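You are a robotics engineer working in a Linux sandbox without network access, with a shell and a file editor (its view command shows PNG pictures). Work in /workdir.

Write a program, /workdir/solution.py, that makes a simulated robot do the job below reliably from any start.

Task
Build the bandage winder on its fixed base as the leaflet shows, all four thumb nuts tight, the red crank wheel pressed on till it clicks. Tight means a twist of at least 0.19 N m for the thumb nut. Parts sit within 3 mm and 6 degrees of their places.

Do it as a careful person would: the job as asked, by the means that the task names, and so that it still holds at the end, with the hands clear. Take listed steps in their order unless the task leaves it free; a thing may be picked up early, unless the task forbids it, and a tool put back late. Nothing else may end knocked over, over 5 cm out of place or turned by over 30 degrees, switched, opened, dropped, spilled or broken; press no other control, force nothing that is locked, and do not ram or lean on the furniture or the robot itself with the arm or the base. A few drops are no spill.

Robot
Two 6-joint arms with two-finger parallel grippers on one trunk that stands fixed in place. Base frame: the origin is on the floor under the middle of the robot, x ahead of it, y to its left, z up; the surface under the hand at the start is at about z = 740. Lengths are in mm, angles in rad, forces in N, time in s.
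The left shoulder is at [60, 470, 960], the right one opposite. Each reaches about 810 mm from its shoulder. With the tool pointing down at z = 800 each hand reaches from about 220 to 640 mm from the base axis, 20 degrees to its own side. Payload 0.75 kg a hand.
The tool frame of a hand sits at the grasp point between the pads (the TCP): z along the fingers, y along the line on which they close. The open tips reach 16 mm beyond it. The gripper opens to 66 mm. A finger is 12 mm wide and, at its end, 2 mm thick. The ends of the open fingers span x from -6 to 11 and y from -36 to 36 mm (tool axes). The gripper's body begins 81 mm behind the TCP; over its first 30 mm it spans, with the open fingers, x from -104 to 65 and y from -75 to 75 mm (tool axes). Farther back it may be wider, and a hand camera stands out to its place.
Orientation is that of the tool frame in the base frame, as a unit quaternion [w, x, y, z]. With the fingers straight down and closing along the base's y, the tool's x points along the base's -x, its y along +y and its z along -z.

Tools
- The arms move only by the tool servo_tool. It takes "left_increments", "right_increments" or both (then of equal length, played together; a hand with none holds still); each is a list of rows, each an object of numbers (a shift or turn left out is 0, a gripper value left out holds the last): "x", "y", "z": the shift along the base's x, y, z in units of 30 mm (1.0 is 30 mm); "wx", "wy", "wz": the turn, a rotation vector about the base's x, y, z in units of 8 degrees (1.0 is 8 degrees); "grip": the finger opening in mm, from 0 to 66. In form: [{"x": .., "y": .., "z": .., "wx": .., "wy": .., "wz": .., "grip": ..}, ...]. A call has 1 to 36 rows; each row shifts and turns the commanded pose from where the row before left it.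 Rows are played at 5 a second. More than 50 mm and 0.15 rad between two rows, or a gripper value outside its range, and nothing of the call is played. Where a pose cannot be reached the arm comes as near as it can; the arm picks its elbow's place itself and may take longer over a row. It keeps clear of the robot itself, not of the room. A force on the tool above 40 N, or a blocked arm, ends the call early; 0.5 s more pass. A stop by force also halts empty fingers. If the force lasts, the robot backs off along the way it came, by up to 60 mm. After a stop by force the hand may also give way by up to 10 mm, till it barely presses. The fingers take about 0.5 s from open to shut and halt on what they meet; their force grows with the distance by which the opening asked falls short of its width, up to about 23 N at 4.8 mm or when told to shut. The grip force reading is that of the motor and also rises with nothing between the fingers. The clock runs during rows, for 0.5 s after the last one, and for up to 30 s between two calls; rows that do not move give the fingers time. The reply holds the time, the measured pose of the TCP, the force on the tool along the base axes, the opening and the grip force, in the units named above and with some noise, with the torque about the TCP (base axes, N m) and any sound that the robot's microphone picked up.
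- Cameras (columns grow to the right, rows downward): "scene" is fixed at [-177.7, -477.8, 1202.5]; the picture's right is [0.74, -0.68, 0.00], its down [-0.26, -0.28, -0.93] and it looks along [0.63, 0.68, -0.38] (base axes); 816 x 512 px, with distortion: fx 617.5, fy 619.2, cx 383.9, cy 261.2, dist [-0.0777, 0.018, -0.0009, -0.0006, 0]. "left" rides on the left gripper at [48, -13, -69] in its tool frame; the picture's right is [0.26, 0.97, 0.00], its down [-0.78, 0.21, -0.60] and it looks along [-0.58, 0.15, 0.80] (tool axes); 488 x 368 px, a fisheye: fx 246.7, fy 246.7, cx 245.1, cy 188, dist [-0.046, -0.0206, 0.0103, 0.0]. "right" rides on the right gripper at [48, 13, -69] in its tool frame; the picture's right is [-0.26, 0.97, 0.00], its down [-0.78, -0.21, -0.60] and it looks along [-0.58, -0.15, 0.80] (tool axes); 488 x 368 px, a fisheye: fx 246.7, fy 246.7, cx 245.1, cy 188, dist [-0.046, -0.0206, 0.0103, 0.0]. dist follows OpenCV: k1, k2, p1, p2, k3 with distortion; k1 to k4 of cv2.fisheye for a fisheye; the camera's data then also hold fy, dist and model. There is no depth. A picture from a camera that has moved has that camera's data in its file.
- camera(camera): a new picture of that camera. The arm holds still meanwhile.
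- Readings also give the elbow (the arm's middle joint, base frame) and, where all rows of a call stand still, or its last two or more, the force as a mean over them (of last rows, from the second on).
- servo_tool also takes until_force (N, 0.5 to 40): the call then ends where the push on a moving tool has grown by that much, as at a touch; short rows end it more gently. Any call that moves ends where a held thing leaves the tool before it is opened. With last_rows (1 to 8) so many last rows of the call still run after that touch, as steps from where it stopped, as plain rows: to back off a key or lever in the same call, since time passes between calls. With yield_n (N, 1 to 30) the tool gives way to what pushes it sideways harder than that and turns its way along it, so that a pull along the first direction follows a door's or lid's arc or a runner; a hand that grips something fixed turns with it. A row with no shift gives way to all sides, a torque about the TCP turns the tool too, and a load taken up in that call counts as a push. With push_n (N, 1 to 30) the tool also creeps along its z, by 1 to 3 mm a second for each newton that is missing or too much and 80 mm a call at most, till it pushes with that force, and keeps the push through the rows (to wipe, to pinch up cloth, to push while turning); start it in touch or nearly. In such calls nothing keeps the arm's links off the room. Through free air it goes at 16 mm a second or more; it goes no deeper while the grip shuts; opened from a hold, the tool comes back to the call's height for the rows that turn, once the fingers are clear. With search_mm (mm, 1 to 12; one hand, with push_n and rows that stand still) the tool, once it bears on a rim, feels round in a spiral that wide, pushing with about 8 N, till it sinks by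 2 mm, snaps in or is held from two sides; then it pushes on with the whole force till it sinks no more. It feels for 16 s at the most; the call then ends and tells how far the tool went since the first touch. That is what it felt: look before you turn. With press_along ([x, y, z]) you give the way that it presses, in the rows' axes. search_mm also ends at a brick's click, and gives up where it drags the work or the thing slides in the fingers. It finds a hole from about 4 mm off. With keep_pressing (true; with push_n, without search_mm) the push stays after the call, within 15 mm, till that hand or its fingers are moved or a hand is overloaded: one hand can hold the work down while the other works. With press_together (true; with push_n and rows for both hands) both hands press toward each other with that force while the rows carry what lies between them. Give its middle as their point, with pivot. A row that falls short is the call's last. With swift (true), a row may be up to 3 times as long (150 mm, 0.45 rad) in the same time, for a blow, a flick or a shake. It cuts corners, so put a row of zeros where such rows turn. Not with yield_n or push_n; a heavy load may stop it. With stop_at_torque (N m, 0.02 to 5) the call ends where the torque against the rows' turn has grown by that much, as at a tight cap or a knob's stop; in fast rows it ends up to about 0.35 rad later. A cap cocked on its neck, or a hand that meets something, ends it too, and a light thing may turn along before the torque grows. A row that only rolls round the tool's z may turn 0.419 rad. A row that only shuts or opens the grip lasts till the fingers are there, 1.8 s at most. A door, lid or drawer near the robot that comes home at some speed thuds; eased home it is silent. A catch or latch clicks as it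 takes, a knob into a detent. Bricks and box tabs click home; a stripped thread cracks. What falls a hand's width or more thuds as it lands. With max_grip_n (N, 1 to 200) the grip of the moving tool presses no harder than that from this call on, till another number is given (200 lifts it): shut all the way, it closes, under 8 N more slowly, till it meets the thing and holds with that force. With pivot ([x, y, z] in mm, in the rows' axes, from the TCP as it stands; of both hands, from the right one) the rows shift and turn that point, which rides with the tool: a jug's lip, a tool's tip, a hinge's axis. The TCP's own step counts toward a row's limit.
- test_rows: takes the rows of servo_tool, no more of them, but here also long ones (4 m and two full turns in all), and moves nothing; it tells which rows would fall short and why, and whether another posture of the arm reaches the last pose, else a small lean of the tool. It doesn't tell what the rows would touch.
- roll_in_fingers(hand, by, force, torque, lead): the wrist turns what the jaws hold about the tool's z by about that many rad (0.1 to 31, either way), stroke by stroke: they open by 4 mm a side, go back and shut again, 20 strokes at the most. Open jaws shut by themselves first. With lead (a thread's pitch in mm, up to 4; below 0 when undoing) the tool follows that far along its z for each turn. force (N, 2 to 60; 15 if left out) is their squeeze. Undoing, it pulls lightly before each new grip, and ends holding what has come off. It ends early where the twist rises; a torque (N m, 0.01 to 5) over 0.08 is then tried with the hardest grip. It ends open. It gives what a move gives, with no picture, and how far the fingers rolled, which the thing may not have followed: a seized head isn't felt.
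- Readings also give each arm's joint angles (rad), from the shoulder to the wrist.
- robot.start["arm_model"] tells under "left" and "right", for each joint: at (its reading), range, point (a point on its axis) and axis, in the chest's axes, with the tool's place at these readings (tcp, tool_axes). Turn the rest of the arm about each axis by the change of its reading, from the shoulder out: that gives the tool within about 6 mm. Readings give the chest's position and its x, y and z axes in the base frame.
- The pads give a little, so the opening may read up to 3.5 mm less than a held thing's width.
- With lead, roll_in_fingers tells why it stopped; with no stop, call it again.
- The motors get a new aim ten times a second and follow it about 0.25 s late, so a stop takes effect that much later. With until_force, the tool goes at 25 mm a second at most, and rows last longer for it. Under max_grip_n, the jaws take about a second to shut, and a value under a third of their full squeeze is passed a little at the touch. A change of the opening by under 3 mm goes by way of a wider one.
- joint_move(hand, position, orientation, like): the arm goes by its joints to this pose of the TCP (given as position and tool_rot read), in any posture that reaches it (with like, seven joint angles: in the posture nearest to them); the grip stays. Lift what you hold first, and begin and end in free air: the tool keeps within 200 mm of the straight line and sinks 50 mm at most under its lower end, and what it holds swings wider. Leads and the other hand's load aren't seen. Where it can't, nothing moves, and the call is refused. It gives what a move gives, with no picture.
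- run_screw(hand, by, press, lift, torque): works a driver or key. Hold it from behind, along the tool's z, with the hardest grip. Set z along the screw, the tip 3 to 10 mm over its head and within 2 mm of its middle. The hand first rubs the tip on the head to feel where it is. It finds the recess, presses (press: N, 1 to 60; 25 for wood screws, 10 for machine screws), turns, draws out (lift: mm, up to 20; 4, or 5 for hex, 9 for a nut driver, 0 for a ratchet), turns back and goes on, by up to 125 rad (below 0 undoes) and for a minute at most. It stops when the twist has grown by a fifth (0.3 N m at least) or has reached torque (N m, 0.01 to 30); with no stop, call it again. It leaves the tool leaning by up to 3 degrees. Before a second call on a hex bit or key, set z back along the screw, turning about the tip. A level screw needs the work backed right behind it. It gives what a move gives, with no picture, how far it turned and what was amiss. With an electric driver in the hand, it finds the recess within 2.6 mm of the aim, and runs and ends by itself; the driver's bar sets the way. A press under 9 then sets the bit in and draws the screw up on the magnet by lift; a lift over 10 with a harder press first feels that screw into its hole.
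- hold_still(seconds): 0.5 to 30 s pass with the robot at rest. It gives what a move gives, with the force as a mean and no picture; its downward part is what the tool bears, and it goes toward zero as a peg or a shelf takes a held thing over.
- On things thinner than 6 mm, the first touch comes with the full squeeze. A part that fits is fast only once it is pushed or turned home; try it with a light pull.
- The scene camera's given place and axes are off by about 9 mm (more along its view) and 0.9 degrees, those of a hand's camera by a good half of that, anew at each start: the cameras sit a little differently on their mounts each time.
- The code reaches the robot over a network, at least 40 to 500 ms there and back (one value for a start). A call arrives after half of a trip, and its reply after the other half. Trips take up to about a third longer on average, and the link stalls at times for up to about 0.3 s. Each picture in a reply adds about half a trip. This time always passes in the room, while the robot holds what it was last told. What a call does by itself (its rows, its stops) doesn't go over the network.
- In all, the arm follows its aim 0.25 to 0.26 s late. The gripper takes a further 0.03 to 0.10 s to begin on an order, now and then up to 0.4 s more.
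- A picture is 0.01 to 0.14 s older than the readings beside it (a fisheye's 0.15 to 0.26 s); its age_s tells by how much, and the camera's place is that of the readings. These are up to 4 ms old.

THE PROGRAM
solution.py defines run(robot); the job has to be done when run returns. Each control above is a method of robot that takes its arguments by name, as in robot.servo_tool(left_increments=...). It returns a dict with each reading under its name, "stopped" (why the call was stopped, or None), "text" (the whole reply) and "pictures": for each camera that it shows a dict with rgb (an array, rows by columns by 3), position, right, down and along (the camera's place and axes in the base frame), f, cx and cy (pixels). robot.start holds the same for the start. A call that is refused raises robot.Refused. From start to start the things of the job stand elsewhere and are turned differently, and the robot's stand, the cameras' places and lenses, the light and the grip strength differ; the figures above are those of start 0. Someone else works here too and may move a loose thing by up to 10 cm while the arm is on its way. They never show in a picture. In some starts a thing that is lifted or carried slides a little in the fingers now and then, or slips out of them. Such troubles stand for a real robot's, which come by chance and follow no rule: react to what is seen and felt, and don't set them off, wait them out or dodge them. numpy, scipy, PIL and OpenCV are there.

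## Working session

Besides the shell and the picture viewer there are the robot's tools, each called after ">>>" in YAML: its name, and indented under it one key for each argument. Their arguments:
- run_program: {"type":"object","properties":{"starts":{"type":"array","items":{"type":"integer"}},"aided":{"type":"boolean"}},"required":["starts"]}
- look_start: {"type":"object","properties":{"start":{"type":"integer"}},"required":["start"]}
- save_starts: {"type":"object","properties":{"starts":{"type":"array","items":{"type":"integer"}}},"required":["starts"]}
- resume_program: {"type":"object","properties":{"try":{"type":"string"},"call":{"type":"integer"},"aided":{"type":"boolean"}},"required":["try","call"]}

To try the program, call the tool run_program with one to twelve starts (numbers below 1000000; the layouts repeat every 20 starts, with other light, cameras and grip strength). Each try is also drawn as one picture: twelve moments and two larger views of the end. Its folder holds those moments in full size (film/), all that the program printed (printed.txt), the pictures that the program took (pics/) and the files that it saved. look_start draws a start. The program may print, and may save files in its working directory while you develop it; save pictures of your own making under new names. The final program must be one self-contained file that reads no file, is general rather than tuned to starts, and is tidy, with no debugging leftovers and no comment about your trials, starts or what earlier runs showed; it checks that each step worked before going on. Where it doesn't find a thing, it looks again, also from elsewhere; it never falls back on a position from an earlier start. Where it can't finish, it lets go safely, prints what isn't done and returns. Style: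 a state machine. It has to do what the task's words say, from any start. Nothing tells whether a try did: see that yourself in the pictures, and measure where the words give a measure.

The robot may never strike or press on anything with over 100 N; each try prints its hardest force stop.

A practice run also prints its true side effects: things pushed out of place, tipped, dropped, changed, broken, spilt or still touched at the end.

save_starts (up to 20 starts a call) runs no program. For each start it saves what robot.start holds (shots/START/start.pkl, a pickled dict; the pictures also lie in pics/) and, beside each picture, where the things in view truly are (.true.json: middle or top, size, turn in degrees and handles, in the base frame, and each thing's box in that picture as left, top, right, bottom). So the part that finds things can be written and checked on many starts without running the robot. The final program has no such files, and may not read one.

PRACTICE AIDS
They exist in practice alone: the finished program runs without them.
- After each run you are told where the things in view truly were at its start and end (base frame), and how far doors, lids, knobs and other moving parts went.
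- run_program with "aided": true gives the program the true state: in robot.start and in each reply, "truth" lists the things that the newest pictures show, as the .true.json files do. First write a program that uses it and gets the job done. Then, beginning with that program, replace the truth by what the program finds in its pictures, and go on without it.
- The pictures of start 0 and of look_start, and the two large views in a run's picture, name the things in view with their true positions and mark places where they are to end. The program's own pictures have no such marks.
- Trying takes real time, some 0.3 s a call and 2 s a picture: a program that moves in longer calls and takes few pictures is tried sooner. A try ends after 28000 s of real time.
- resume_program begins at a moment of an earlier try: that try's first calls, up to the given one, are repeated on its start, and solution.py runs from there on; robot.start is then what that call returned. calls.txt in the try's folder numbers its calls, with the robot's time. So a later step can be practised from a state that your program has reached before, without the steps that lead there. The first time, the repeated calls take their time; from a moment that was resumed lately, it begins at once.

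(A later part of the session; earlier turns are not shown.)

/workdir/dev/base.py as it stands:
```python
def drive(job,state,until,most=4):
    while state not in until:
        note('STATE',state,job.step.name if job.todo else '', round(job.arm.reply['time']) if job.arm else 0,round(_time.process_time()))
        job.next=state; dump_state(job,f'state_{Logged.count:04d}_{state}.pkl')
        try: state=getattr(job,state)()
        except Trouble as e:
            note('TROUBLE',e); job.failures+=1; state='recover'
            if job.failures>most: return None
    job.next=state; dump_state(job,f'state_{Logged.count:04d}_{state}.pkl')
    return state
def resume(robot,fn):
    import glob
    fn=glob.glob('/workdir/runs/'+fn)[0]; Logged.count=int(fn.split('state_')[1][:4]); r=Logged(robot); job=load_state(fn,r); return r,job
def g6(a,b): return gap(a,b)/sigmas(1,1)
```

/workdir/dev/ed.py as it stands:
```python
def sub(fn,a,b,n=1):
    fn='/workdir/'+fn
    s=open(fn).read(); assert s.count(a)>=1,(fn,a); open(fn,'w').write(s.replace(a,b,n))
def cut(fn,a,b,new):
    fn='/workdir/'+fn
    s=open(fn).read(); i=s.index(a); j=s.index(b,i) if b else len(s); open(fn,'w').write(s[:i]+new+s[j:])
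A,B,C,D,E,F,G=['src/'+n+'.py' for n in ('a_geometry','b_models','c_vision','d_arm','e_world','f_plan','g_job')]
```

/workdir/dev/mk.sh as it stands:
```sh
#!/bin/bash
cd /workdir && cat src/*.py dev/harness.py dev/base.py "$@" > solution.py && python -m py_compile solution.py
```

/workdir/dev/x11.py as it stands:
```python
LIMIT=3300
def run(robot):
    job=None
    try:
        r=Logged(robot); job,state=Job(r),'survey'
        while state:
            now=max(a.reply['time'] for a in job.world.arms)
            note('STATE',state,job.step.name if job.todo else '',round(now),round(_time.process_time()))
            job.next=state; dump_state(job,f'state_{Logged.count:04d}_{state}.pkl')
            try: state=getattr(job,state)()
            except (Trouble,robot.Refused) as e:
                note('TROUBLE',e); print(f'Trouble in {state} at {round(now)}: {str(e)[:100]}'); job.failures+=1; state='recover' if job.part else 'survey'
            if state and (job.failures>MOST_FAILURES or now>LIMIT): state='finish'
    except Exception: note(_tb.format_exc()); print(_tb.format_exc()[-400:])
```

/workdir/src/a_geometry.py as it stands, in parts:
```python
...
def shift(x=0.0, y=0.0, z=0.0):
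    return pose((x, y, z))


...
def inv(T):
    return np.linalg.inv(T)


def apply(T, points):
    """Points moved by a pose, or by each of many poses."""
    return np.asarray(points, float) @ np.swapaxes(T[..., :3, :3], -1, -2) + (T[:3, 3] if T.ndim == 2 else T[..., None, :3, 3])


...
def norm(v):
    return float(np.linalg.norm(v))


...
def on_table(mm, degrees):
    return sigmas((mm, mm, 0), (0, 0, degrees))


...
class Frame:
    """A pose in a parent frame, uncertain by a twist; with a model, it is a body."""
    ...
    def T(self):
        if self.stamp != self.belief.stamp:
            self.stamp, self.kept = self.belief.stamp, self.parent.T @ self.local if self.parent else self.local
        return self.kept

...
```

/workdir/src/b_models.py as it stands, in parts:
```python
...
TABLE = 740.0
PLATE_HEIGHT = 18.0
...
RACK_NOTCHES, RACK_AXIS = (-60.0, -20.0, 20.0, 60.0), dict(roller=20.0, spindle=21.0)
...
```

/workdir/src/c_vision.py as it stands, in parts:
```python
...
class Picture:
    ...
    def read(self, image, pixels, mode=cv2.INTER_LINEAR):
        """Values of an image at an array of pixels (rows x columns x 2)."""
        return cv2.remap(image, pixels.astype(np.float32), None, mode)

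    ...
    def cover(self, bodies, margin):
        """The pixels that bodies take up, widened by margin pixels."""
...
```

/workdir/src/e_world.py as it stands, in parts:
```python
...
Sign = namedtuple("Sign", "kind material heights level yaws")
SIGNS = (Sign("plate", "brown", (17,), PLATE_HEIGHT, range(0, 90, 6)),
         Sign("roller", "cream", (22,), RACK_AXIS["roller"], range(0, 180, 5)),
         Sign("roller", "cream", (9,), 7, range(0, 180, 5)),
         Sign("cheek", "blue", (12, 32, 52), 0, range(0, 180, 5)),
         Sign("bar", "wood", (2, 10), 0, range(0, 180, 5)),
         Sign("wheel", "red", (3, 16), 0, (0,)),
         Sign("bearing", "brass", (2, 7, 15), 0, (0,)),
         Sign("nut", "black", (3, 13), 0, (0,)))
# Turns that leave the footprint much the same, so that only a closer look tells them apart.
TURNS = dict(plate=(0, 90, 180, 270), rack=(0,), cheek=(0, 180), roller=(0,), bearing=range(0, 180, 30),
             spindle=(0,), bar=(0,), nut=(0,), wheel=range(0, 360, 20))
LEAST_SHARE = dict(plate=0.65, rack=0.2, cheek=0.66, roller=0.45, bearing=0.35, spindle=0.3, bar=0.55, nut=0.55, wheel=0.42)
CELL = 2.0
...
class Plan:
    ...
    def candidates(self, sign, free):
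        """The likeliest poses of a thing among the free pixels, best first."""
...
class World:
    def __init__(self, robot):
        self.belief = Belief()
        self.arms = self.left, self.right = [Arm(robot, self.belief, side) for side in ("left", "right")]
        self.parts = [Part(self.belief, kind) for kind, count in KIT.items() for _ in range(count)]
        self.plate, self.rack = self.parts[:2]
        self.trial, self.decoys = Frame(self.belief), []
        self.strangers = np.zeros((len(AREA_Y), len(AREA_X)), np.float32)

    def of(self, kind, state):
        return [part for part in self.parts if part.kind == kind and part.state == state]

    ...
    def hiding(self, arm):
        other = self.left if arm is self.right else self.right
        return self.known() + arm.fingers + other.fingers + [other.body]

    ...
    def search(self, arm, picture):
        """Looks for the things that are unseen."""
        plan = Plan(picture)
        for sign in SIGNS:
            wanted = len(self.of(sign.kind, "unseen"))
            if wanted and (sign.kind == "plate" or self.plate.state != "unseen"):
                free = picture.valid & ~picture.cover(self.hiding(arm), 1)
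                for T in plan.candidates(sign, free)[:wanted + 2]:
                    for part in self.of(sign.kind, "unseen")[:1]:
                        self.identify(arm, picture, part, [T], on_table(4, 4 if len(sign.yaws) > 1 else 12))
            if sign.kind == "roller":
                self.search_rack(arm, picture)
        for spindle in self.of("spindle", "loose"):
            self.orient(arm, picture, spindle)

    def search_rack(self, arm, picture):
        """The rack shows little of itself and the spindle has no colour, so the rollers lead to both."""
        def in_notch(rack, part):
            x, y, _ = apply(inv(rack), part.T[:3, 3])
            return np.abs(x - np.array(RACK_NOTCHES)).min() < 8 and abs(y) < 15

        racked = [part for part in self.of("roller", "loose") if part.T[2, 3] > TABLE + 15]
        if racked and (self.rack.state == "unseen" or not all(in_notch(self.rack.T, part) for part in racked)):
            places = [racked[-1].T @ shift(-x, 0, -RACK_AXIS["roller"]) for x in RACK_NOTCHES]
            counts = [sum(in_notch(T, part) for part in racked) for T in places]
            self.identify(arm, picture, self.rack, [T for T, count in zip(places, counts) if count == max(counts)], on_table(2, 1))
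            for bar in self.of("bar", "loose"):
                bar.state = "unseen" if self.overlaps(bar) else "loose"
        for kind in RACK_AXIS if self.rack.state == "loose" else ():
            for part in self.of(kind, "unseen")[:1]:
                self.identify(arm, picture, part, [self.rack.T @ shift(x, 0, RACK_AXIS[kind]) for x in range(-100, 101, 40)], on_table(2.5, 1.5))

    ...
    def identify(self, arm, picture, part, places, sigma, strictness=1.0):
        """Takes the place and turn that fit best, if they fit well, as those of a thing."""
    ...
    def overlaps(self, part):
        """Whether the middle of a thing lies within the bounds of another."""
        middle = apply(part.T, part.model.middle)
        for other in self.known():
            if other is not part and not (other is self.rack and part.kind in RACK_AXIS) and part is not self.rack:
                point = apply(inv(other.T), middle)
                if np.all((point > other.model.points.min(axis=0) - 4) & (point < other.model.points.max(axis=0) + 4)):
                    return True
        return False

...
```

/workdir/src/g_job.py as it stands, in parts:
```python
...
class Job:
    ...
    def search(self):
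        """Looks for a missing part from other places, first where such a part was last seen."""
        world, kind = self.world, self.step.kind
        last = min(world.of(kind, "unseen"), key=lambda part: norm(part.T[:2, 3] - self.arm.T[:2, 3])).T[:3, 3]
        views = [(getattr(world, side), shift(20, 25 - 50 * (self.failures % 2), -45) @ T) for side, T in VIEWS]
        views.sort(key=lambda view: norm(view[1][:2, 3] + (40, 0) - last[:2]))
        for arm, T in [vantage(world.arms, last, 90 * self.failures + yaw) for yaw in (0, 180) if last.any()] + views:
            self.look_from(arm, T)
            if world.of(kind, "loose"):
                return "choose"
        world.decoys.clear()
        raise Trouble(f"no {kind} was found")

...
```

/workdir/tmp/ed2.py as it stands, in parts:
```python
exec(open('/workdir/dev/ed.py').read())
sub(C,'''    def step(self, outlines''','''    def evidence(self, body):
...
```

```bash
cd /workdir && sleep 20; cat tmp/o1.txt | cut -c1-200; export OMP_NUM_THREADS=1; python tmp/u5.py v 016_1 | grep -E "view|rack|roller|spindle|orient|016" | cut -c1-150
```

```text
017_start0 26 s 6/0.00 12/0.85 14/0.67 14/0.68 15/0.73 15/0.75 17/0.82 17/0.69 17/0.51 [444. 169.] []
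017_start1 29 s 4/0.00 9/0.79 11/0.76 11/0.79 11/0.75 13/0.68 15/0.82 16/0.74 16/0.70 [494. 126.] ['NO rack', 'roller[-2.5 15.8  0.4]']
017_start10 23 s 0/0.00 8/0.00 8/0.83 8/0.75 10/0.75 12/0.81 14/0.76 16/0.62 17/0.59 [444.  80.] []
017_start11 27 s 6/0.00 12/0.81 12/0.73 12/0.86 12/0.72 13/0.81 16/0.84 16/0.74 16/0.63 [486. 126.] ['NO rack', 'roller[-4.4 15.3  1.1]']
017_start13 35 s 5/0.00 8/0.83 9/0.75 9/0.83 9/0.66 13/0.67 15/0.83 15/0.77 15/0.58 [483. 117.] ['NO rack', 'roller[ 88.7 -40.4   1.3]', 'NO spindle']
017_start17 25 s 6/0.00 14/0.74 14/0.84 14/0.82 14/0.68 15/0.62 17/0.84 17/0.72 17/0.61 [485. 119.] []
017_start2 22 s 6/0.00 11/0.82 12/0.68 13/0.81 13/0.74 14/0.61 17/0.82 17/0.75 17/0.63 [489. 120.] ['rack[ 2.8  0.7 -0.2]']
017_start3 24 s 8/0.00 13/0.85 13/0.82 13/0.75 13/0.73 15/0.75 17/0.86 17/0.89 17/0.72 [435.  71.] []
017_start4 28 s 6/0.00 9/0.71 9/0.83 9/0.75 9/0.66 11/0.85 14/0.81 15/0.59 15/0.71 [492.  71.] ['NO rack', 'roller[ 108.  -213.9    9.5]', 'NO spindle']
017_start5 22 s 6/0.00 14/0.82 14/0.69 14/0.77 14/0.65 15/0.78 17/0.84 17/0.67 17/0.68 [488. 119.] []
017_start6 22 s 7/0.00 11/0.83 12/0.72 12/0.78 12/0.73 15/0.79 17/0.83 17/0.70 17/0.66 [489. 121.] []
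017_start9 21 s 9/0.00 12/0.90 12/0.80 12/0.72 12/0.65 16/0.86 17/0.86 17/0.74 17/0.77 [488.  68.] []
--- view 0
identify roller [0.07] 0.07 [478. 376.] 0.98 0.47
identify roller [0.27] 0.27 [486. 370.] 0.82 0.59
--- view 1
identify roller [0.87] 0.87 [482. 338.] 1.0 0.87
identify roller [0.51] 0.51 [521. 346.] 1.0 0.81
identify roller [0.5] 0.5 [558. 377.] 0.8 0.7
identify rack [0.43, 0.33, 0.27] 0.43 [541. 365.] 0.71 0.7
identify spindle [0.21] 0.21 [451. 333.] 1.0 0.51
identify rack [0.39, 0.33, 0.22] 0.39 [540. 366.] 0.71 0.7
identify spindle [0.25] 0.25 [450. 333.] 1.0 0.51
--- view 2
identify rack [0.5, 0.19, 0.05, 0.01] 0.5 [542. 365.] 0.82 0.74
identify spindle [0.65, 0.03] 0.65 [603. 363.] 0.99 0.76
identify rack [0.57, 0.2, 0.06, 0.02] 0.57 [542. 366.] 0.77 0.78
orient 13.45 13.45
--- view 3
identify rack [0.57, 0.37, 0.34, 0.17] 0.57 [543. 368.] 0.73 0.77
identify rack [0.56, 0.42, 0.35, 0.18] 0.56 [543. 368.] 0.73 0.76
orient 11.0 24.45
--- view 4
identify rack [0.75, 0.42, 0.42, 0.13] 0.75 [543. 369.] 0.66 0.72
identify rack [0.75, 0.46, 0.27, 0.18] 0.75 [543. 369.] 0.63 0.72
orient 6.0 30.45
--- view 5
orient 1.85 32.3
--- view 6
identify rack [0.0] 0.0 [501. 359.] 0.35 0.13
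identify rack [0.0] 0.0 [501. 359.] 0.35 0.13
--- view 7
--- view 8
016_start1 30 s 4/0.00 10/0.82 12/0.70 12/0.81 12/0.70 14/0.68 15/0.88 16/0.73 16/0.62 [494. 126.] ['NO rack', 'roller[-2.5 16.5  0.4]']
```

```bash
cd /workdir && export OMP_NUM_THREADS=1; python tmp/u5.py v 017_13 | grep -E "view|rack|roller|spindle|orient|016" | cut -c1-150; cp tmp/a.png tmp/b.png
```

```text
--- view 0
--- view 1
identify roller [0.86] 0.86 [514. 346.] 1.0 0.88
identify roller [0.13] 0.13 [552. 368.] 0.92 0.63
identify rack [0.36, 0.23, 0.1, 0.06] 0.36 [574. 343.] 0.69 0.63
identify roller [0.36, 0.0] 0.36 [555. 344.] 0.74 0.71
identify spindle [0.19, 0.04] 0.19 [555. 344.] 0.81 0.45
identify roller [0.36, 0.0] 0.36 [555. 344.] 0.74 0.71
identify spindle [0.19, 0.04] 0.19 [555. 344.] 0.81 0.45
--- view 2
identify roller [0.97] 0.97 [597. 340.] 1.0 0.78
identify roller [0.46] 0.46 [684. 298.] 0.96 0.56
identify rack [0.0, 0.0, 0.0, 0.0] 0.0 [624. 300.] 0.75 0.11
identify rack [0.0, 0.0, 0.0, 0.0] 0.0 [624. 300.] 0.75 0.11
--- view 3
identify rack [0.0, 0.0, 0.0, 0.0] 0.0 [664. 299.] 0.78 0.02
identify rack [0.0, 0.0, 0.0, 0.0] 0.0 [664. 299.] 0.78 0.02
--- view 4
identify rack [0.0, 0.0, 0.0, 0.0] 0.0 [623. 299.] 0.53 0.09
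identify rack [0.0, 0.0, 0.0, 0.0] 0.0 [623. 299.] 0.53 0.09
--- view 5
identify rack [0.0, 0.03, 0.02, 0.01] 0.03 [664. 304.] 0.49 0.03
identify rack [0.0, 0.03, 0.02, 0.01] 0.03 [664. 304.] 0.49 0.03
--- view 6
--- view 7
--- view 8
017_start13 28 s 5/0.00 8/0.83 9/0.75 9/0.83 9/0.66 13/0.67 15/0.83 15/0.77 15/0.58 [483. 117.] ['NO rack', 'roller[ 88.7 -40.4   1.3]', 'NO spindle']
```

View /workdir/tmp/b.png

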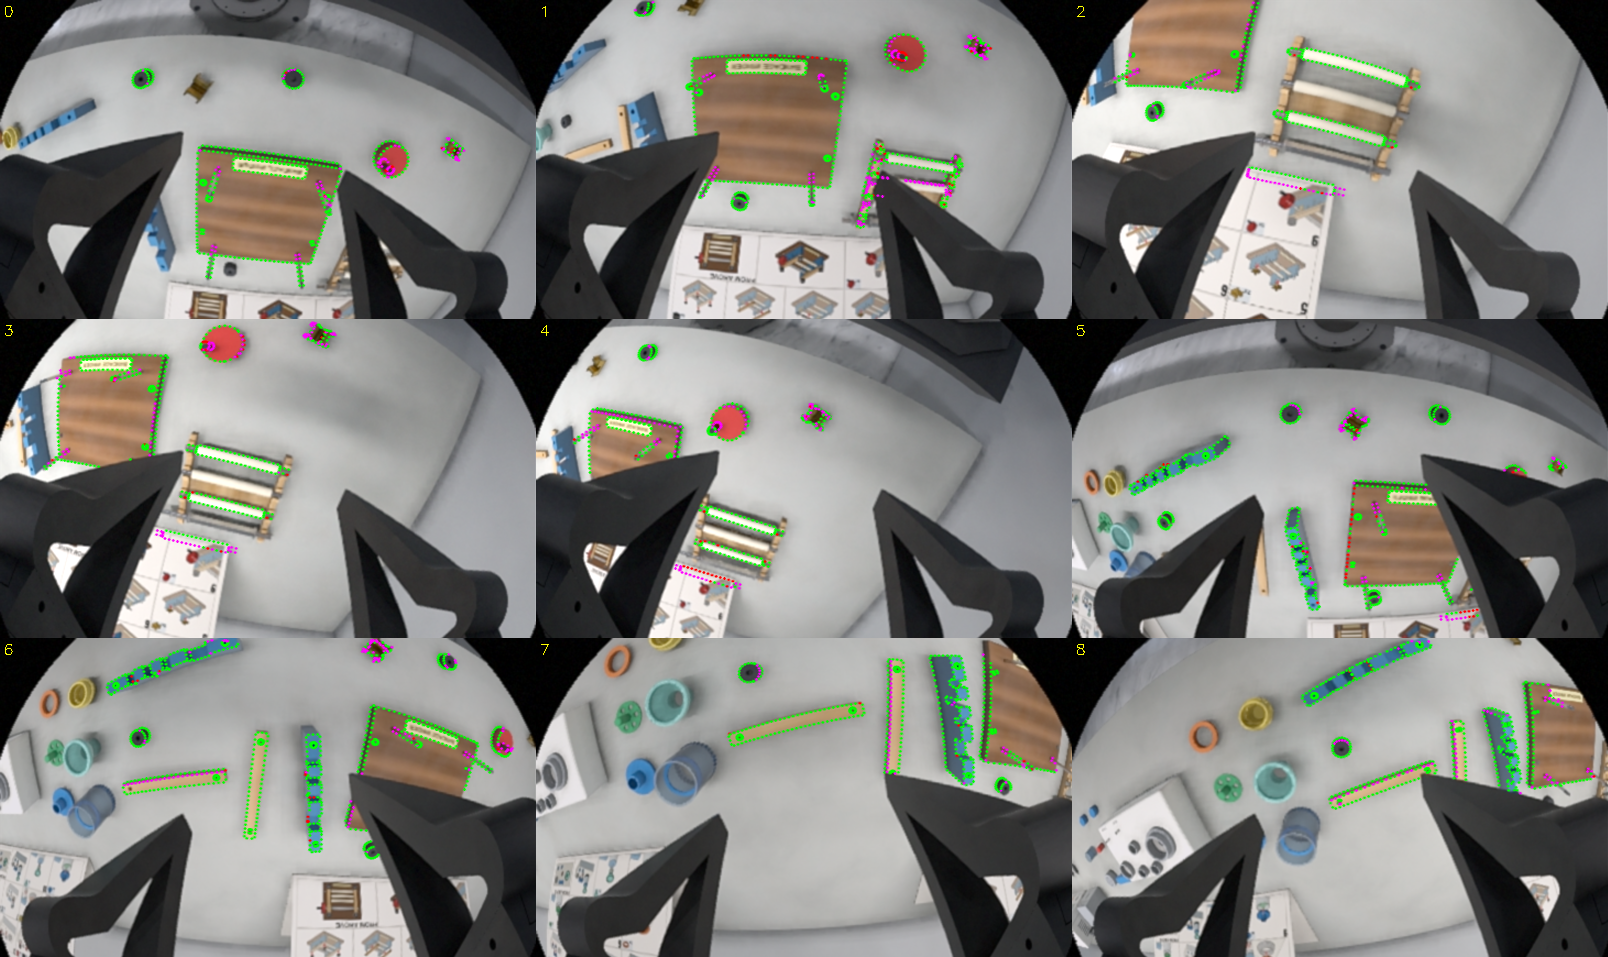

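```bash
cd /workdir && cat > tmp/ed3.py <<'EOF'
exec(open('/workdir/dev/ed.py').read())
sub(E,"rack=0.2, cheek=0.66, roller=0.45, bearing=0.35, spindle=0.3,","rack=0.3, cheek=0.66, roller=0.6, bearing=0.35, spindle=0.4,")
sub(E,'''         Sign("cheek", "blue"''','''         Sign("spindle", "steel", (21,), RACK_AXIS["spindle"], range(0, 180, 5)),
         Sign("spindle", "steel", (9,), 8.8, range(0, 180, 5)),
         Sign("cheek", "blue"''')
sub(E,'''                free = picture.valid & ~picture.cover(self.hiding(arm), 1)
''','''                hiding = [body for body in self.hiding(arm) if body is not self.rack or sign.kind not in RACK_AXIS]
                free = picture.valid & ~picture.cover(hiding, 1)
''')
sub(E,'''            if sign.kind == "roller":
                self.search_rack(arm, picture)
''','''            if sign is SIGNS[1]:
                self.search_rack(arm, picture)
''')
sub(E,'''        racked = [part for part in self.of("roller", "loose") if part.T[2, 3] > TABLE + 15]
        if racked and''','''        racked = [part for part in self.of("roller", "loose") if part.T[2, 3] > TABLE + 15 and norm((part.T - picture.T)[:3, 3]) < 420]
        if racked and''')
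EOF
python tmp/ed3.py; export OMP_NUM_THREADS=1; python tmp/u5.py $(ls runs | grep -E '^017' | sed 's/start//') 007_7 007_16 007_2 > tmp/o1.txt 2>&1 & python tmp/u5.py $(ls runs | grep -E '^016' | grep -v 12$ | sed 's/start//') > tmp/o2.txt 2>&1; wait; cat tmp/o1.txt tmp/o2.txt | cut -c1-200; ls runs | grep ^007 | tr '\n' ' '
```

```text
017_start0 36 s 7/0.00 9/0.85 11/0.65 13/0.68 14/0.73 14/0.74 17/0.82 17/0.69 17/0.62 [444. 169.] []
017_start1 28 s 4/0.00 9/0.79 11/0.73 11/0.80 11/0.75 15/0.69 16/0.85 17/0.73 17/0.67 [493. 122.] ['roller[-2.5 15.7  0.5]']
017_start10 21 s 0/0.00 8/0.00 8/0.83 8/0.75 10/0.75 12/0.81 14/0.76 16/0.62 17/0.59 [444.  80.] []
017_start11 25 s 6/0.00 12/0.81 12/0.72 12/0.84 12/0.71 14/0.82 17/0.83 17/0.74 17/0.63 [486. 123.] ['roller[-4.5 15.4  1.2]']
017_start13 33 s 6/0.00 9/0.83 11/0.76 11/0.84 11/0.66 15/0.67 17/0.83 17/0.77 17/0.60 [492. 122.] []
017_start17 23 s 6/0.00 14/0.74 14/0.84 14/0.82 14/0.68 15/0.62 17/0.84 17/0.72 17/0.61 [485. 119.] []
017_start2 28 s 6/0.00 11/0.82 12/0.68 13/0.81 13/0.74 14/0.61 17/0.81 17/0.75 17/0.61 [489. 120.] ['rack[ 2.8  0.6 -0.2]']
017_start3 26 s 8/0.00 13/0.86 13/0.85 13/0.76 13/0.74 15/0.75 17/0.86 17/0.91 17/0.72 [435.  71.] ['spindle[-337.4 -351.1   -3.8]']
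017_start4 30 s 7/0.00 11/0.70 11/0.80 11/0.75 11/0.66 13/0.85 15/0.80 16/0.43 16/0.47 [493.  73.] ['NO cheek', 'spindle[ -83.9 -383.3  -89.5]']
017_start5 26 s 6/0.00 10/0.82 14/0.68 14/0.77 14/0.65 15/0.78 17/0.84 17/0.67 17/0.66 [488. 119.] []
017_start6 21 s 8/0.00 11/0.83 12/0.72 12/0.77 12/0.72 15/0.78 17/0.84 17/0.72 17/0.66 [489. 121.] []
017_start9 23 s 9/0.00 12/0.90 12/0.80 12/0.72 12/0.65 16/0.86 17/0.86 17/0.74 17/0.77 [488.  68.] []
007_start7 28 s 0/0.00 6/0.00 8/0.68 10/0.77 13/0.67 16/0.79 16/0.72 17/0.82 17/0.43 17/0.84 [480. 119.] ['spindle[-10.5   1.5   0.3]']
Traceback (most recent call last):
  File "/workdir/tmp/u5.py", line 28, in <module>
    for a in sys.argv[1:]: replay(a.replace('_','_start'),last=20 if a[:3]!='007' else 22)
                           ~~~~~~^^^^^^^^^^^^^^^^^^^^^^^^^^^^^^^^^^^^^^^^^^^^^^^^^^^^^^^^^
  File "/workdir/tmp/u5.py", line 3, in replay
    log=runlog(run); i=int(run.split('start')[1])%20
  File "<string>", line 6, in runlog
IndexError: list index out of range
016_start0 32 s 6/0.00 11/0.84 13/0.71 14/0.66 15/0.74 16/0.77 17/0.82 17/0.71 17/0.63 [444. 169.] []
016_start1 32 s 4/0.00 7/0.82 11/0.71 11/0.81 11/0.68 14/0.69 16/0.85 17/0.70 17/0.62 [494. 122.] ['roller[ 4.4 25.6  0. ]']
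016_start11 24 s 6/0.00 12/0.83 12/0.72 12/0.86 12/0.76 14/0.81 17/0.84 17/0.76 17/0.67 [485. 122.] []
016_start14 30 s 7/0.00 9/0.75 13/0.71 13/0.75 13/0.67 14/0.81 15/0.85 16/0.65 16/0.48 [494. 116.] ['NO bearing']
016_start15 33 s 5/0.00 10/0.77 12/0.78 13/0.73 13/0.69 13/0.67 17/0.79 17/0.69 17/0.61 [492. 124.] []
016_start18 25 s 6/0.00 13/0.81 13/0.80 13/0.66 13/0.58 13/0.75 17/0.74 17/0.83 17/0.78 [442.  70.] []
016_start19 26 s 9/0.00 13/0.86 13/0.87 13/0.68 13/0.68 15/0.77 17/0.89 17/0.87 17/0.66 [439.  70.] []
016_start4 36 s 7/0.00 10/0.73 13/0.07 13/0.77 13/0.64 15/0.87 16/0.84 17/0.62 17/0.66 [492.  71.] ['roller[ 5.8 10.9  0.2]', 'roller[7.3 9.6 0.2]', 'roller[ 2.9 -0.7 -0. ]', 'spindle[ -3.5 -19.  178.
016_start8 29 s 0/0.00 11/0.00 11/0.75 13/0.61 13/0.66 15/0.87 16/0.73 17/0.71 17/0.64 [535.  67.] []
007_start0 007_start1 007_start2 007_start3 007_start4 007_start5 007_start6 007_start7 007_start8 007_start9 
```

```bash
cd /workdir && cat > tmp/ed4.py <<'EOF'
exec(open('/workdir/dev/ed.py').read())
sub(E,'''         Sign("spindle", "steel", (21,), RACK_AXIS["spindle"], range(0, 180, 5)),
         Sign("spindle", "steel", (9,), 8.8, range(0, 180, 5)),
''','')
sub(E,'''         Sign("nut", "black", (3, 13), 0, (0,)))
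''','''         Sign("nut", "black", (3, 13), 0, (0,)))
# Steel looks much like a shadow, so these are tried only where the spindle is missed.
FAINT_SIGNS = (Sign("spindle", "steel", (21,), RACK_AXIS["spindle"], range(0, 180, 5)),
               Sign("spindle", "steel", (9,), 8.8, range(0, 180, 5)))
''')
sub(E,"        for sign in SIGNS:\n","        for sign in self.signs:\n")
sub(E,"self.trial, self.decoys = Frame(self.belief), []","self.trial, self.decoys, self.signs = Frame(self.belief), [], SIGNS")
sub(G,'''        last = min(world.of(kind, "unseen")''','''        world.signs = SIGNS + FAINT_SIGNS * (kind == "spindle")
        last = min(world.of(kind, "unseen")''')
cut(E,"        def in_notch(rack, part):","        for kind in RACK_AXIS if",'''        def in_notch(rack, part):
            x, y, _ = apply(inv(rack), part.T[:3, 3])
            return np.abs(x - np.array(RACK_NOTCHES)).min() < 6 and abs(y) < 7

        racked = [part for part in self.of("roller", "loose") if part.T[2, 3] > TABLE + 15 and norm((part.T - picture.T)[:3, 3]) < 420]
        if racked and (self.rack.state == "unseen" or not all(in_notch(self.rack.T, part) for part in racked)):
            places = [part.T @ shift(-x, 0, -RACK_AXIS["roller"]) for part in racked for x in RACK_NOTCHES]
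            places = [T for k, T in enumerate(places) if all(norm((T - other)[:3, 3]) > 5 for other in places[:k])]
            counts = [sum(in_notch(T, part) for part in racked) for T in places]
            self.identify(arm, picture, self.rack, [T for T, count in zip(places, counts) if count == max(counts)], on_table(2, 1))
            for part in self.of("bar", "loose") + racked if self.rack.state == "loose" else ():
                if self.overlaps(part) if part.kind == "bar" else not in_notch(self.rack.T, part):
                    part.state = "unseen"
''')
EOF
python tmp/ed4.py; export OMP_NUM_THREADS=1; python tmp/u5.py v 016_4 | grep -E "view|rack|roller|spindle|orient|016|anchor" | cut -c1-150; cp tmp/a.png tmp/b.png
```

```text
--- view 0
--- view 1
identify roller [0.32] 0.32 [492. 360.] 1.0 0.91
identify roller [0.51] 0.51 [530. 352.] 1.0 0.87
identify roller [0.13] 0.13 [689. 121.] 1.0 0.47
identify roller [0.0] 0.0 [684. -32.] 1.0 0.45
identify roller [0.07] 0.07 [ 430. -136.] 0.95 0.2
identify roller [0.61] 0.61 [498. 370.] 1.0 0.91
identify roller [0.75] 0.75 [537. 360.] 1.0 0.91
identify roller [0.36] 0.36 [693. 125.] 1.0 0.45
identify roller [0.0] 0.0 [ 440. -151.] 0.94 0.31
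identify roller [0.11] 0.11 [692. -39.] 0.99 0.42
--- view 2
identify roller [0.91] 0.91 [574. 336.] 1.0 0.85
identify rack [0.43, 0.31, 0.23, 0.13] 0.43 [554. 341.] 0.84 0.72
identify spindle [0.35, 0.14, 0.11, 0.0, 0.0] 0.35 [612. 327.] 0.98 0.84
--- view 3
identify spindle [0.55, 0.16, 0.32, 0.0, 0.0] 0.55 [611. 328.] 0.97 0.6
orient -2.8 -2.8
--- view 4
orient 2.45 5.25
--- view 5
--- view 6
--- view 7
--- view 8
016_start4 32 s 7/0.00 10/0.73 12/0.07 13/0.77 13/0.65 15/0.87 16/0.84 17/0.61 17/0.66 [492.  71.] ['roller[ 5.9 10.9  0.2]', 'roller[7.3 9.6 0.2]', '
```

```bash
cd /workdir && cat > tmp/ed5.py <<'EOF'
exec(open('/workdir/dev/ed.py').read())
cut(E,'SIGNS = (Sign("plate"','# Turns that leave','''SIGNS = (Sign("plate", "brown", (17,), PLATE_HEIGHT, range(0, 90, 6)),
         Sign("roller", "cream", (22,), RACK_AXIS["roller"], range(0, 180, 5)),
         Sign("roller", "cream", (9,), 7, range(0, 180, 5)),
         Sign("spindle", "steel", (21,), RACK_AXIS["spindle"], range(0, 180, 5)),
         Sign("spindle", "steel", (9,), 8.8, range(0, 180, 5)),
         Sign("cheek", "blue", (12, 32, 52), 0, range(0, 180, 5)),
         Sign("bar", "wood", (2, 10), 0, range(0, 180, 5)),
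         Sign("wheel", "red", (3, 16), 0, (0,)),
         Sign("bearing", "brass", (2, 7, 15), 0, (0,)),
         Sign("nut", "black", (3, 13), 0, (0,)))
''')
sub(E,"self.trial, self.decoys, self.signs = Frame(self.belief), [], SIGNS","self.trial, self.decoys, self.missed = Frame(self.belief), [], None")
sub(G,'''        world.signs = SIGNS + FAINT_SIGNS * (kind == "spindle")
''','''        world.missed = kind
''')
cut(E,"        for sign in self.signs:","        for spindle in self.of(",'''        for sign in SIGNS:
            wanted = len(self.of(sign.kind, "unseen"))
            if wanted and self.worth_trying(sign):
                free = picture.valid & ~picture.cover(self.hiding(arm), 1)
                for T in plan.candidates(sign, free)[:wanted + 2]:
                    for part in self.of(sign.kind, "unseen")[:1]:
                        self.identify(arm, picture, part, [T], on_table(4, 4 if len(sign.yaws) > 1 else 12))
            if sign is SIGNS[1]:
                self.search_rack(arm, picture)
''')
sub(E,'''    def search_rack(self''','''    def worth_trying(self, sign):
        """A known rack tells where its parts lie.  Steel looks much like a shadow, so it is a last resort."""
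        if sign.kind in RACK_AXIS and (sign.level == RACK_AXIS[sign.kind]) != (self.rack.state == "unseen"):
            return False
        return sign.kind == "plate" or (self.plate.state != "unseen" and (sign.kind != "spindle" or self.missed == "spindle"))

    def search_rack(self''')
sub(E,"not (other is self.rack and part.kind in RACK_AXIS) and","not (other is self.rack and middle[2] > TABLE + 15 and part.kind in RACK_AXIS) and")
EOF
python tmp/ed5.py; export OMP_NUM_THREADS=1; python tmp/u5.py $(ls runs | grep -E '^017' | sed 's/start//') 007_7 007_2 > tmp/o1.txt 2>&1 & python tmp/u5.py $(ls runs | grep -E '^016' | grep -v 12$ | sed 's/start//') 007_1 007_4 007_8 > tmp/o2.txt 2>&1; wait; cat tmp/o1.txt tmp/o2.txt | cut -c1-200 | sed -E 's/[0-9]+\/[01]\.[0-9]+ //g'
```

```text
017_start0 29 s [444. 169.] []
017_start1 25 s [493. 122.] []
017_start10 21 s [444.  80.] []
017_start11 24 s [486. 123.] []
017_start13 29 s [483. 117.] []
017_start17 22 s [485. 119.] []
017_start2 22 s [489. 120.] ['rack[ 2.8  0.6 -0.2]']
017_start3 28 s [435.  71.] []
017_start4 29 s [492.  72.] []
017_start5 22 s [488. 119.] ['spindle[-0.2 -6.9  0.5]']
017_start6 21 s [489. 121.] []
017_start9 25 s [488.  68.] []
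007_start7 29 s [480. 119.] []
007_start2 25 s [490. 121.] ['spindle[ -16.3   -1.6 -180. ]']
016_start0 28 s [444. 169.] []
016_start1 25 s [495. 121.] []
016_start11 21 s [485. 122.] []
016_start14 29 s [494. 117.] ['NO bearing']
016_start15 30 s [492. 124.] []
016_start18 22 s [442.  70.] []
016_start19 23 s [439.  70.] []
016_start4 30 s [493.  72.] []
016_start8 29 s [535.  67.] []
007_start1 25 s [494. 120.] ['NO rack', 'NO roller', 'NO roller', 'NO roller', 'bearing[-0.2  1.4  3.5]', 'NO bearing', 'NO s
007_start4 30 s [494.  73.] ['NO roller']
007_start8 30 s [534.  67.] ['rack[ 2.6  0.3 -0.2]', 'NO cheek', 'bar[ 8.5 -5.2  0.1]']
```

```bash
cd /workdir && export OMP_NUM_THREADS=1; cat tmp/w2.py | head -40; (timeout 500 python tmp/w2.py 0 2 7 8 12 14 16 > tmp/o1.txt 2>&1 &); cat tmp/mock.py | tail -25; X=x11 timeout 400 python tmp/mock.py 1 2>&1 | tail -15 | cut -c1-200
```

```text
exec(open('/workdir/dev/tools.py').read())
def tl(T): return int(round(np.arccos(-T[2,2])/DEG))
for i in map(int,sys.argv[1:]):
    w=true_world(i); out=[]; t0=time.time()
    for st in STEPS:
        kind=st.kind; seat=w.plate.T@st.seat
        if not w.of(kind,'loose'): out.append('no '+kind); continue
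        txt=''
        for k in range(3):
            r,pl=best_route([Planner(w,p,seat,st.depth) for p in w.of(kind,'loose')])
            txt+=f'{r.arm.side[0]}{tl(r.goal)}:{r.cost:.1f}'+(f'SKEW({np.arcsin(r.goal[2,1])/DEG:.0f},{r.opening:.0f})' if r.skewed else '')
            if r.direct or not np.isfinite(r.cost): break
            c2,P=pl.stopover(r.arm,r.grasp); txt+=f'>({c2:.1f})>'
            pl.part.lay(P,np.zeros(6))
        pl.part.lay(seat,np.zeros(6)); pl.part.state='mounted'; out.append(kind[:2]+' '+txt)
    print(i,round(time.time()-t0),' | '.join(out),flush=True)
        o=dict(time=s.t,stopped=None,text='')
        for k in s.w:
            T=s.ch[k].shoulder@s.ch[k].forward(s.q[k]); x,y,z,w=Rotation.from_matrix(T[:3,:3]).as_quat()
            o.update({k+'_position':T[:3,3],k+'_tool_rot':[w,x,y,z],k+'_gripper_width':s.w[k],k+'_wrist_force':[0,0,0],k+'_ft_torque':[0,0,0],k+'_grip_force':20})
        return o
    def servo_tool(s,**k):
        side='left' if 'left_increments' in k else 'right'; s.calls+=1; s.t+=.8; ch=s.ch[side]
        for r in k[side+'_increments']:
            s.C[side]=moved(s.C[side],np.array([r.get(a,0) for a in ('x','y','z','wx','wy','wz')])*sigmas(30,8)); s.t+=.2
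            c=ch.inverse(s.C[side]); c=c-Arm.SAG*ch.weight(c); s.q[side]=np.clip(s.q[side],c-Arm.BAND,c+Arm.BAND)
            if 'grip' in r: s.w[side]=r['grip'] or job.handling.width-.5
        return s.reply()
i=int(sys.argv[1]); r=Mock(i); job=Job(r); w=job.world; tw=true_world(i)
for p,t in zip(w.parts,tw.parts):
    if t.state=='loose': p.lay(t.T,np.zeros(6))
looks=[0]
def look(self,arm,search=True): looks[0]+=1; return SimpleNamespace(share=lambda *a:1.0,match=lambda *a:1.0,picture=SimpleNamespace(T=arm.camera.T),outlines={})
World.look=look; World.identify=lambda *a:None; World.search=lambda *a:None; World.map_strangers=lambda *a:None
until=['finish']
print(drive(job,'survey',until),len(job.todo),'time',r.t,'calls',r.calls,'looks',looks)
if job.todo:
  for p in w.of(job.step.kind,'loose'): p.state='unseen'
  try: job.search()
  except Trouble as e: print(e)
  print(job.recover())
None 5 time 4571.799999999224 calls 2603 looks [165]
no nut was found
check
```

```bash
cd /workdir && sleep 200; cat tmp/o1.txt | cut -c1-420
```

```text
0 106 ch l28:1.3 | ch r0:2.8>(0.4)>l0:0.3 | ro l0:0.5 | ro l0:0.7 | ro l0:0.8 | be l0:0.5 | be l20:0.8 | sp l0:0.5 | ba l27:1.4 | ba r0:3.4>(1.0)>l0:0.9 | nu l34:3.2 | nu r0:3.6>(1.2)>l0:1.1 | nu r34:3.2 | nu r34:4.7>(1.2)>l0:1.1 | wh l10:3.9>(1.5)>r28:1.3
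2 71 ch l0:0.3 | ch r0:3.2>(0.8)>l20:0.7 | ro l0:0.5 | ro l0:0.8 | ro l0:0.8 | be l10:0.5 | be l22:5.9SKEW(-10,37)>(1.2)>l27:1.0 | sp l10:0.7 | ba r0:3.4>(1.0)>l0:0.9 | ba r20:3.9>(1.2)>l20:1.0 | nu l34:3.0 | nu l20:1.8 | nu r28:2.8 | nu r46:8.0>(1.3)>l0:1.0 | wh l0:4.1>(1.6)>r28:1.5
7 49 ch r0:2.8>(0.4)>l0:0.3 | ch r20:3.6>(0.8)>l20:0.7 | ro l0:0.5 | ro l0:0.8 | ro l0:0.8 | be l0:0.5 | be l27:3.4 | sp l0:0.7 | ba r0:3.4>(1.1)>l0:0.9 | ba r30:6.5SKEW(-10,34)>(1.3)>l20:1.0 | nu l34:3.0 | nu l10:1.7 | nu r28:2.8 | nu l27:3.8 | wh l0:4.1>(1.7)>r28:1.5
```

```bash
cd /workdir && pkill -f w2.py; cat tmp/o1.txt | tail -n +4 | cut -c1-420; dev/mk.sh dev/x11.py && cp -r src bak/src_018 && echo ok
```

```text
8 58 ch r10:3.0>(0.5)>l10:0.4 | ch r46:2.5 | ro l10:0.8 | ro l0:0.9 | ro l10:1.3 | be l20:0.8 | be l0:10.2>(7.6)>l46:7.5 | sp l28:1.6 | ba r0:3.5>(1.1)>l10:1.0 | ba l34:9.7SKEW(-20,34)>(2.7)>l41:2.6 | nu l49:7.1 | nu l28:3.0 | nu l27:2.5 | nu r0:3.5>(1.2)>l0:1.0 | wh l27:5.1>(2.2)>r35:2.1
ok
```

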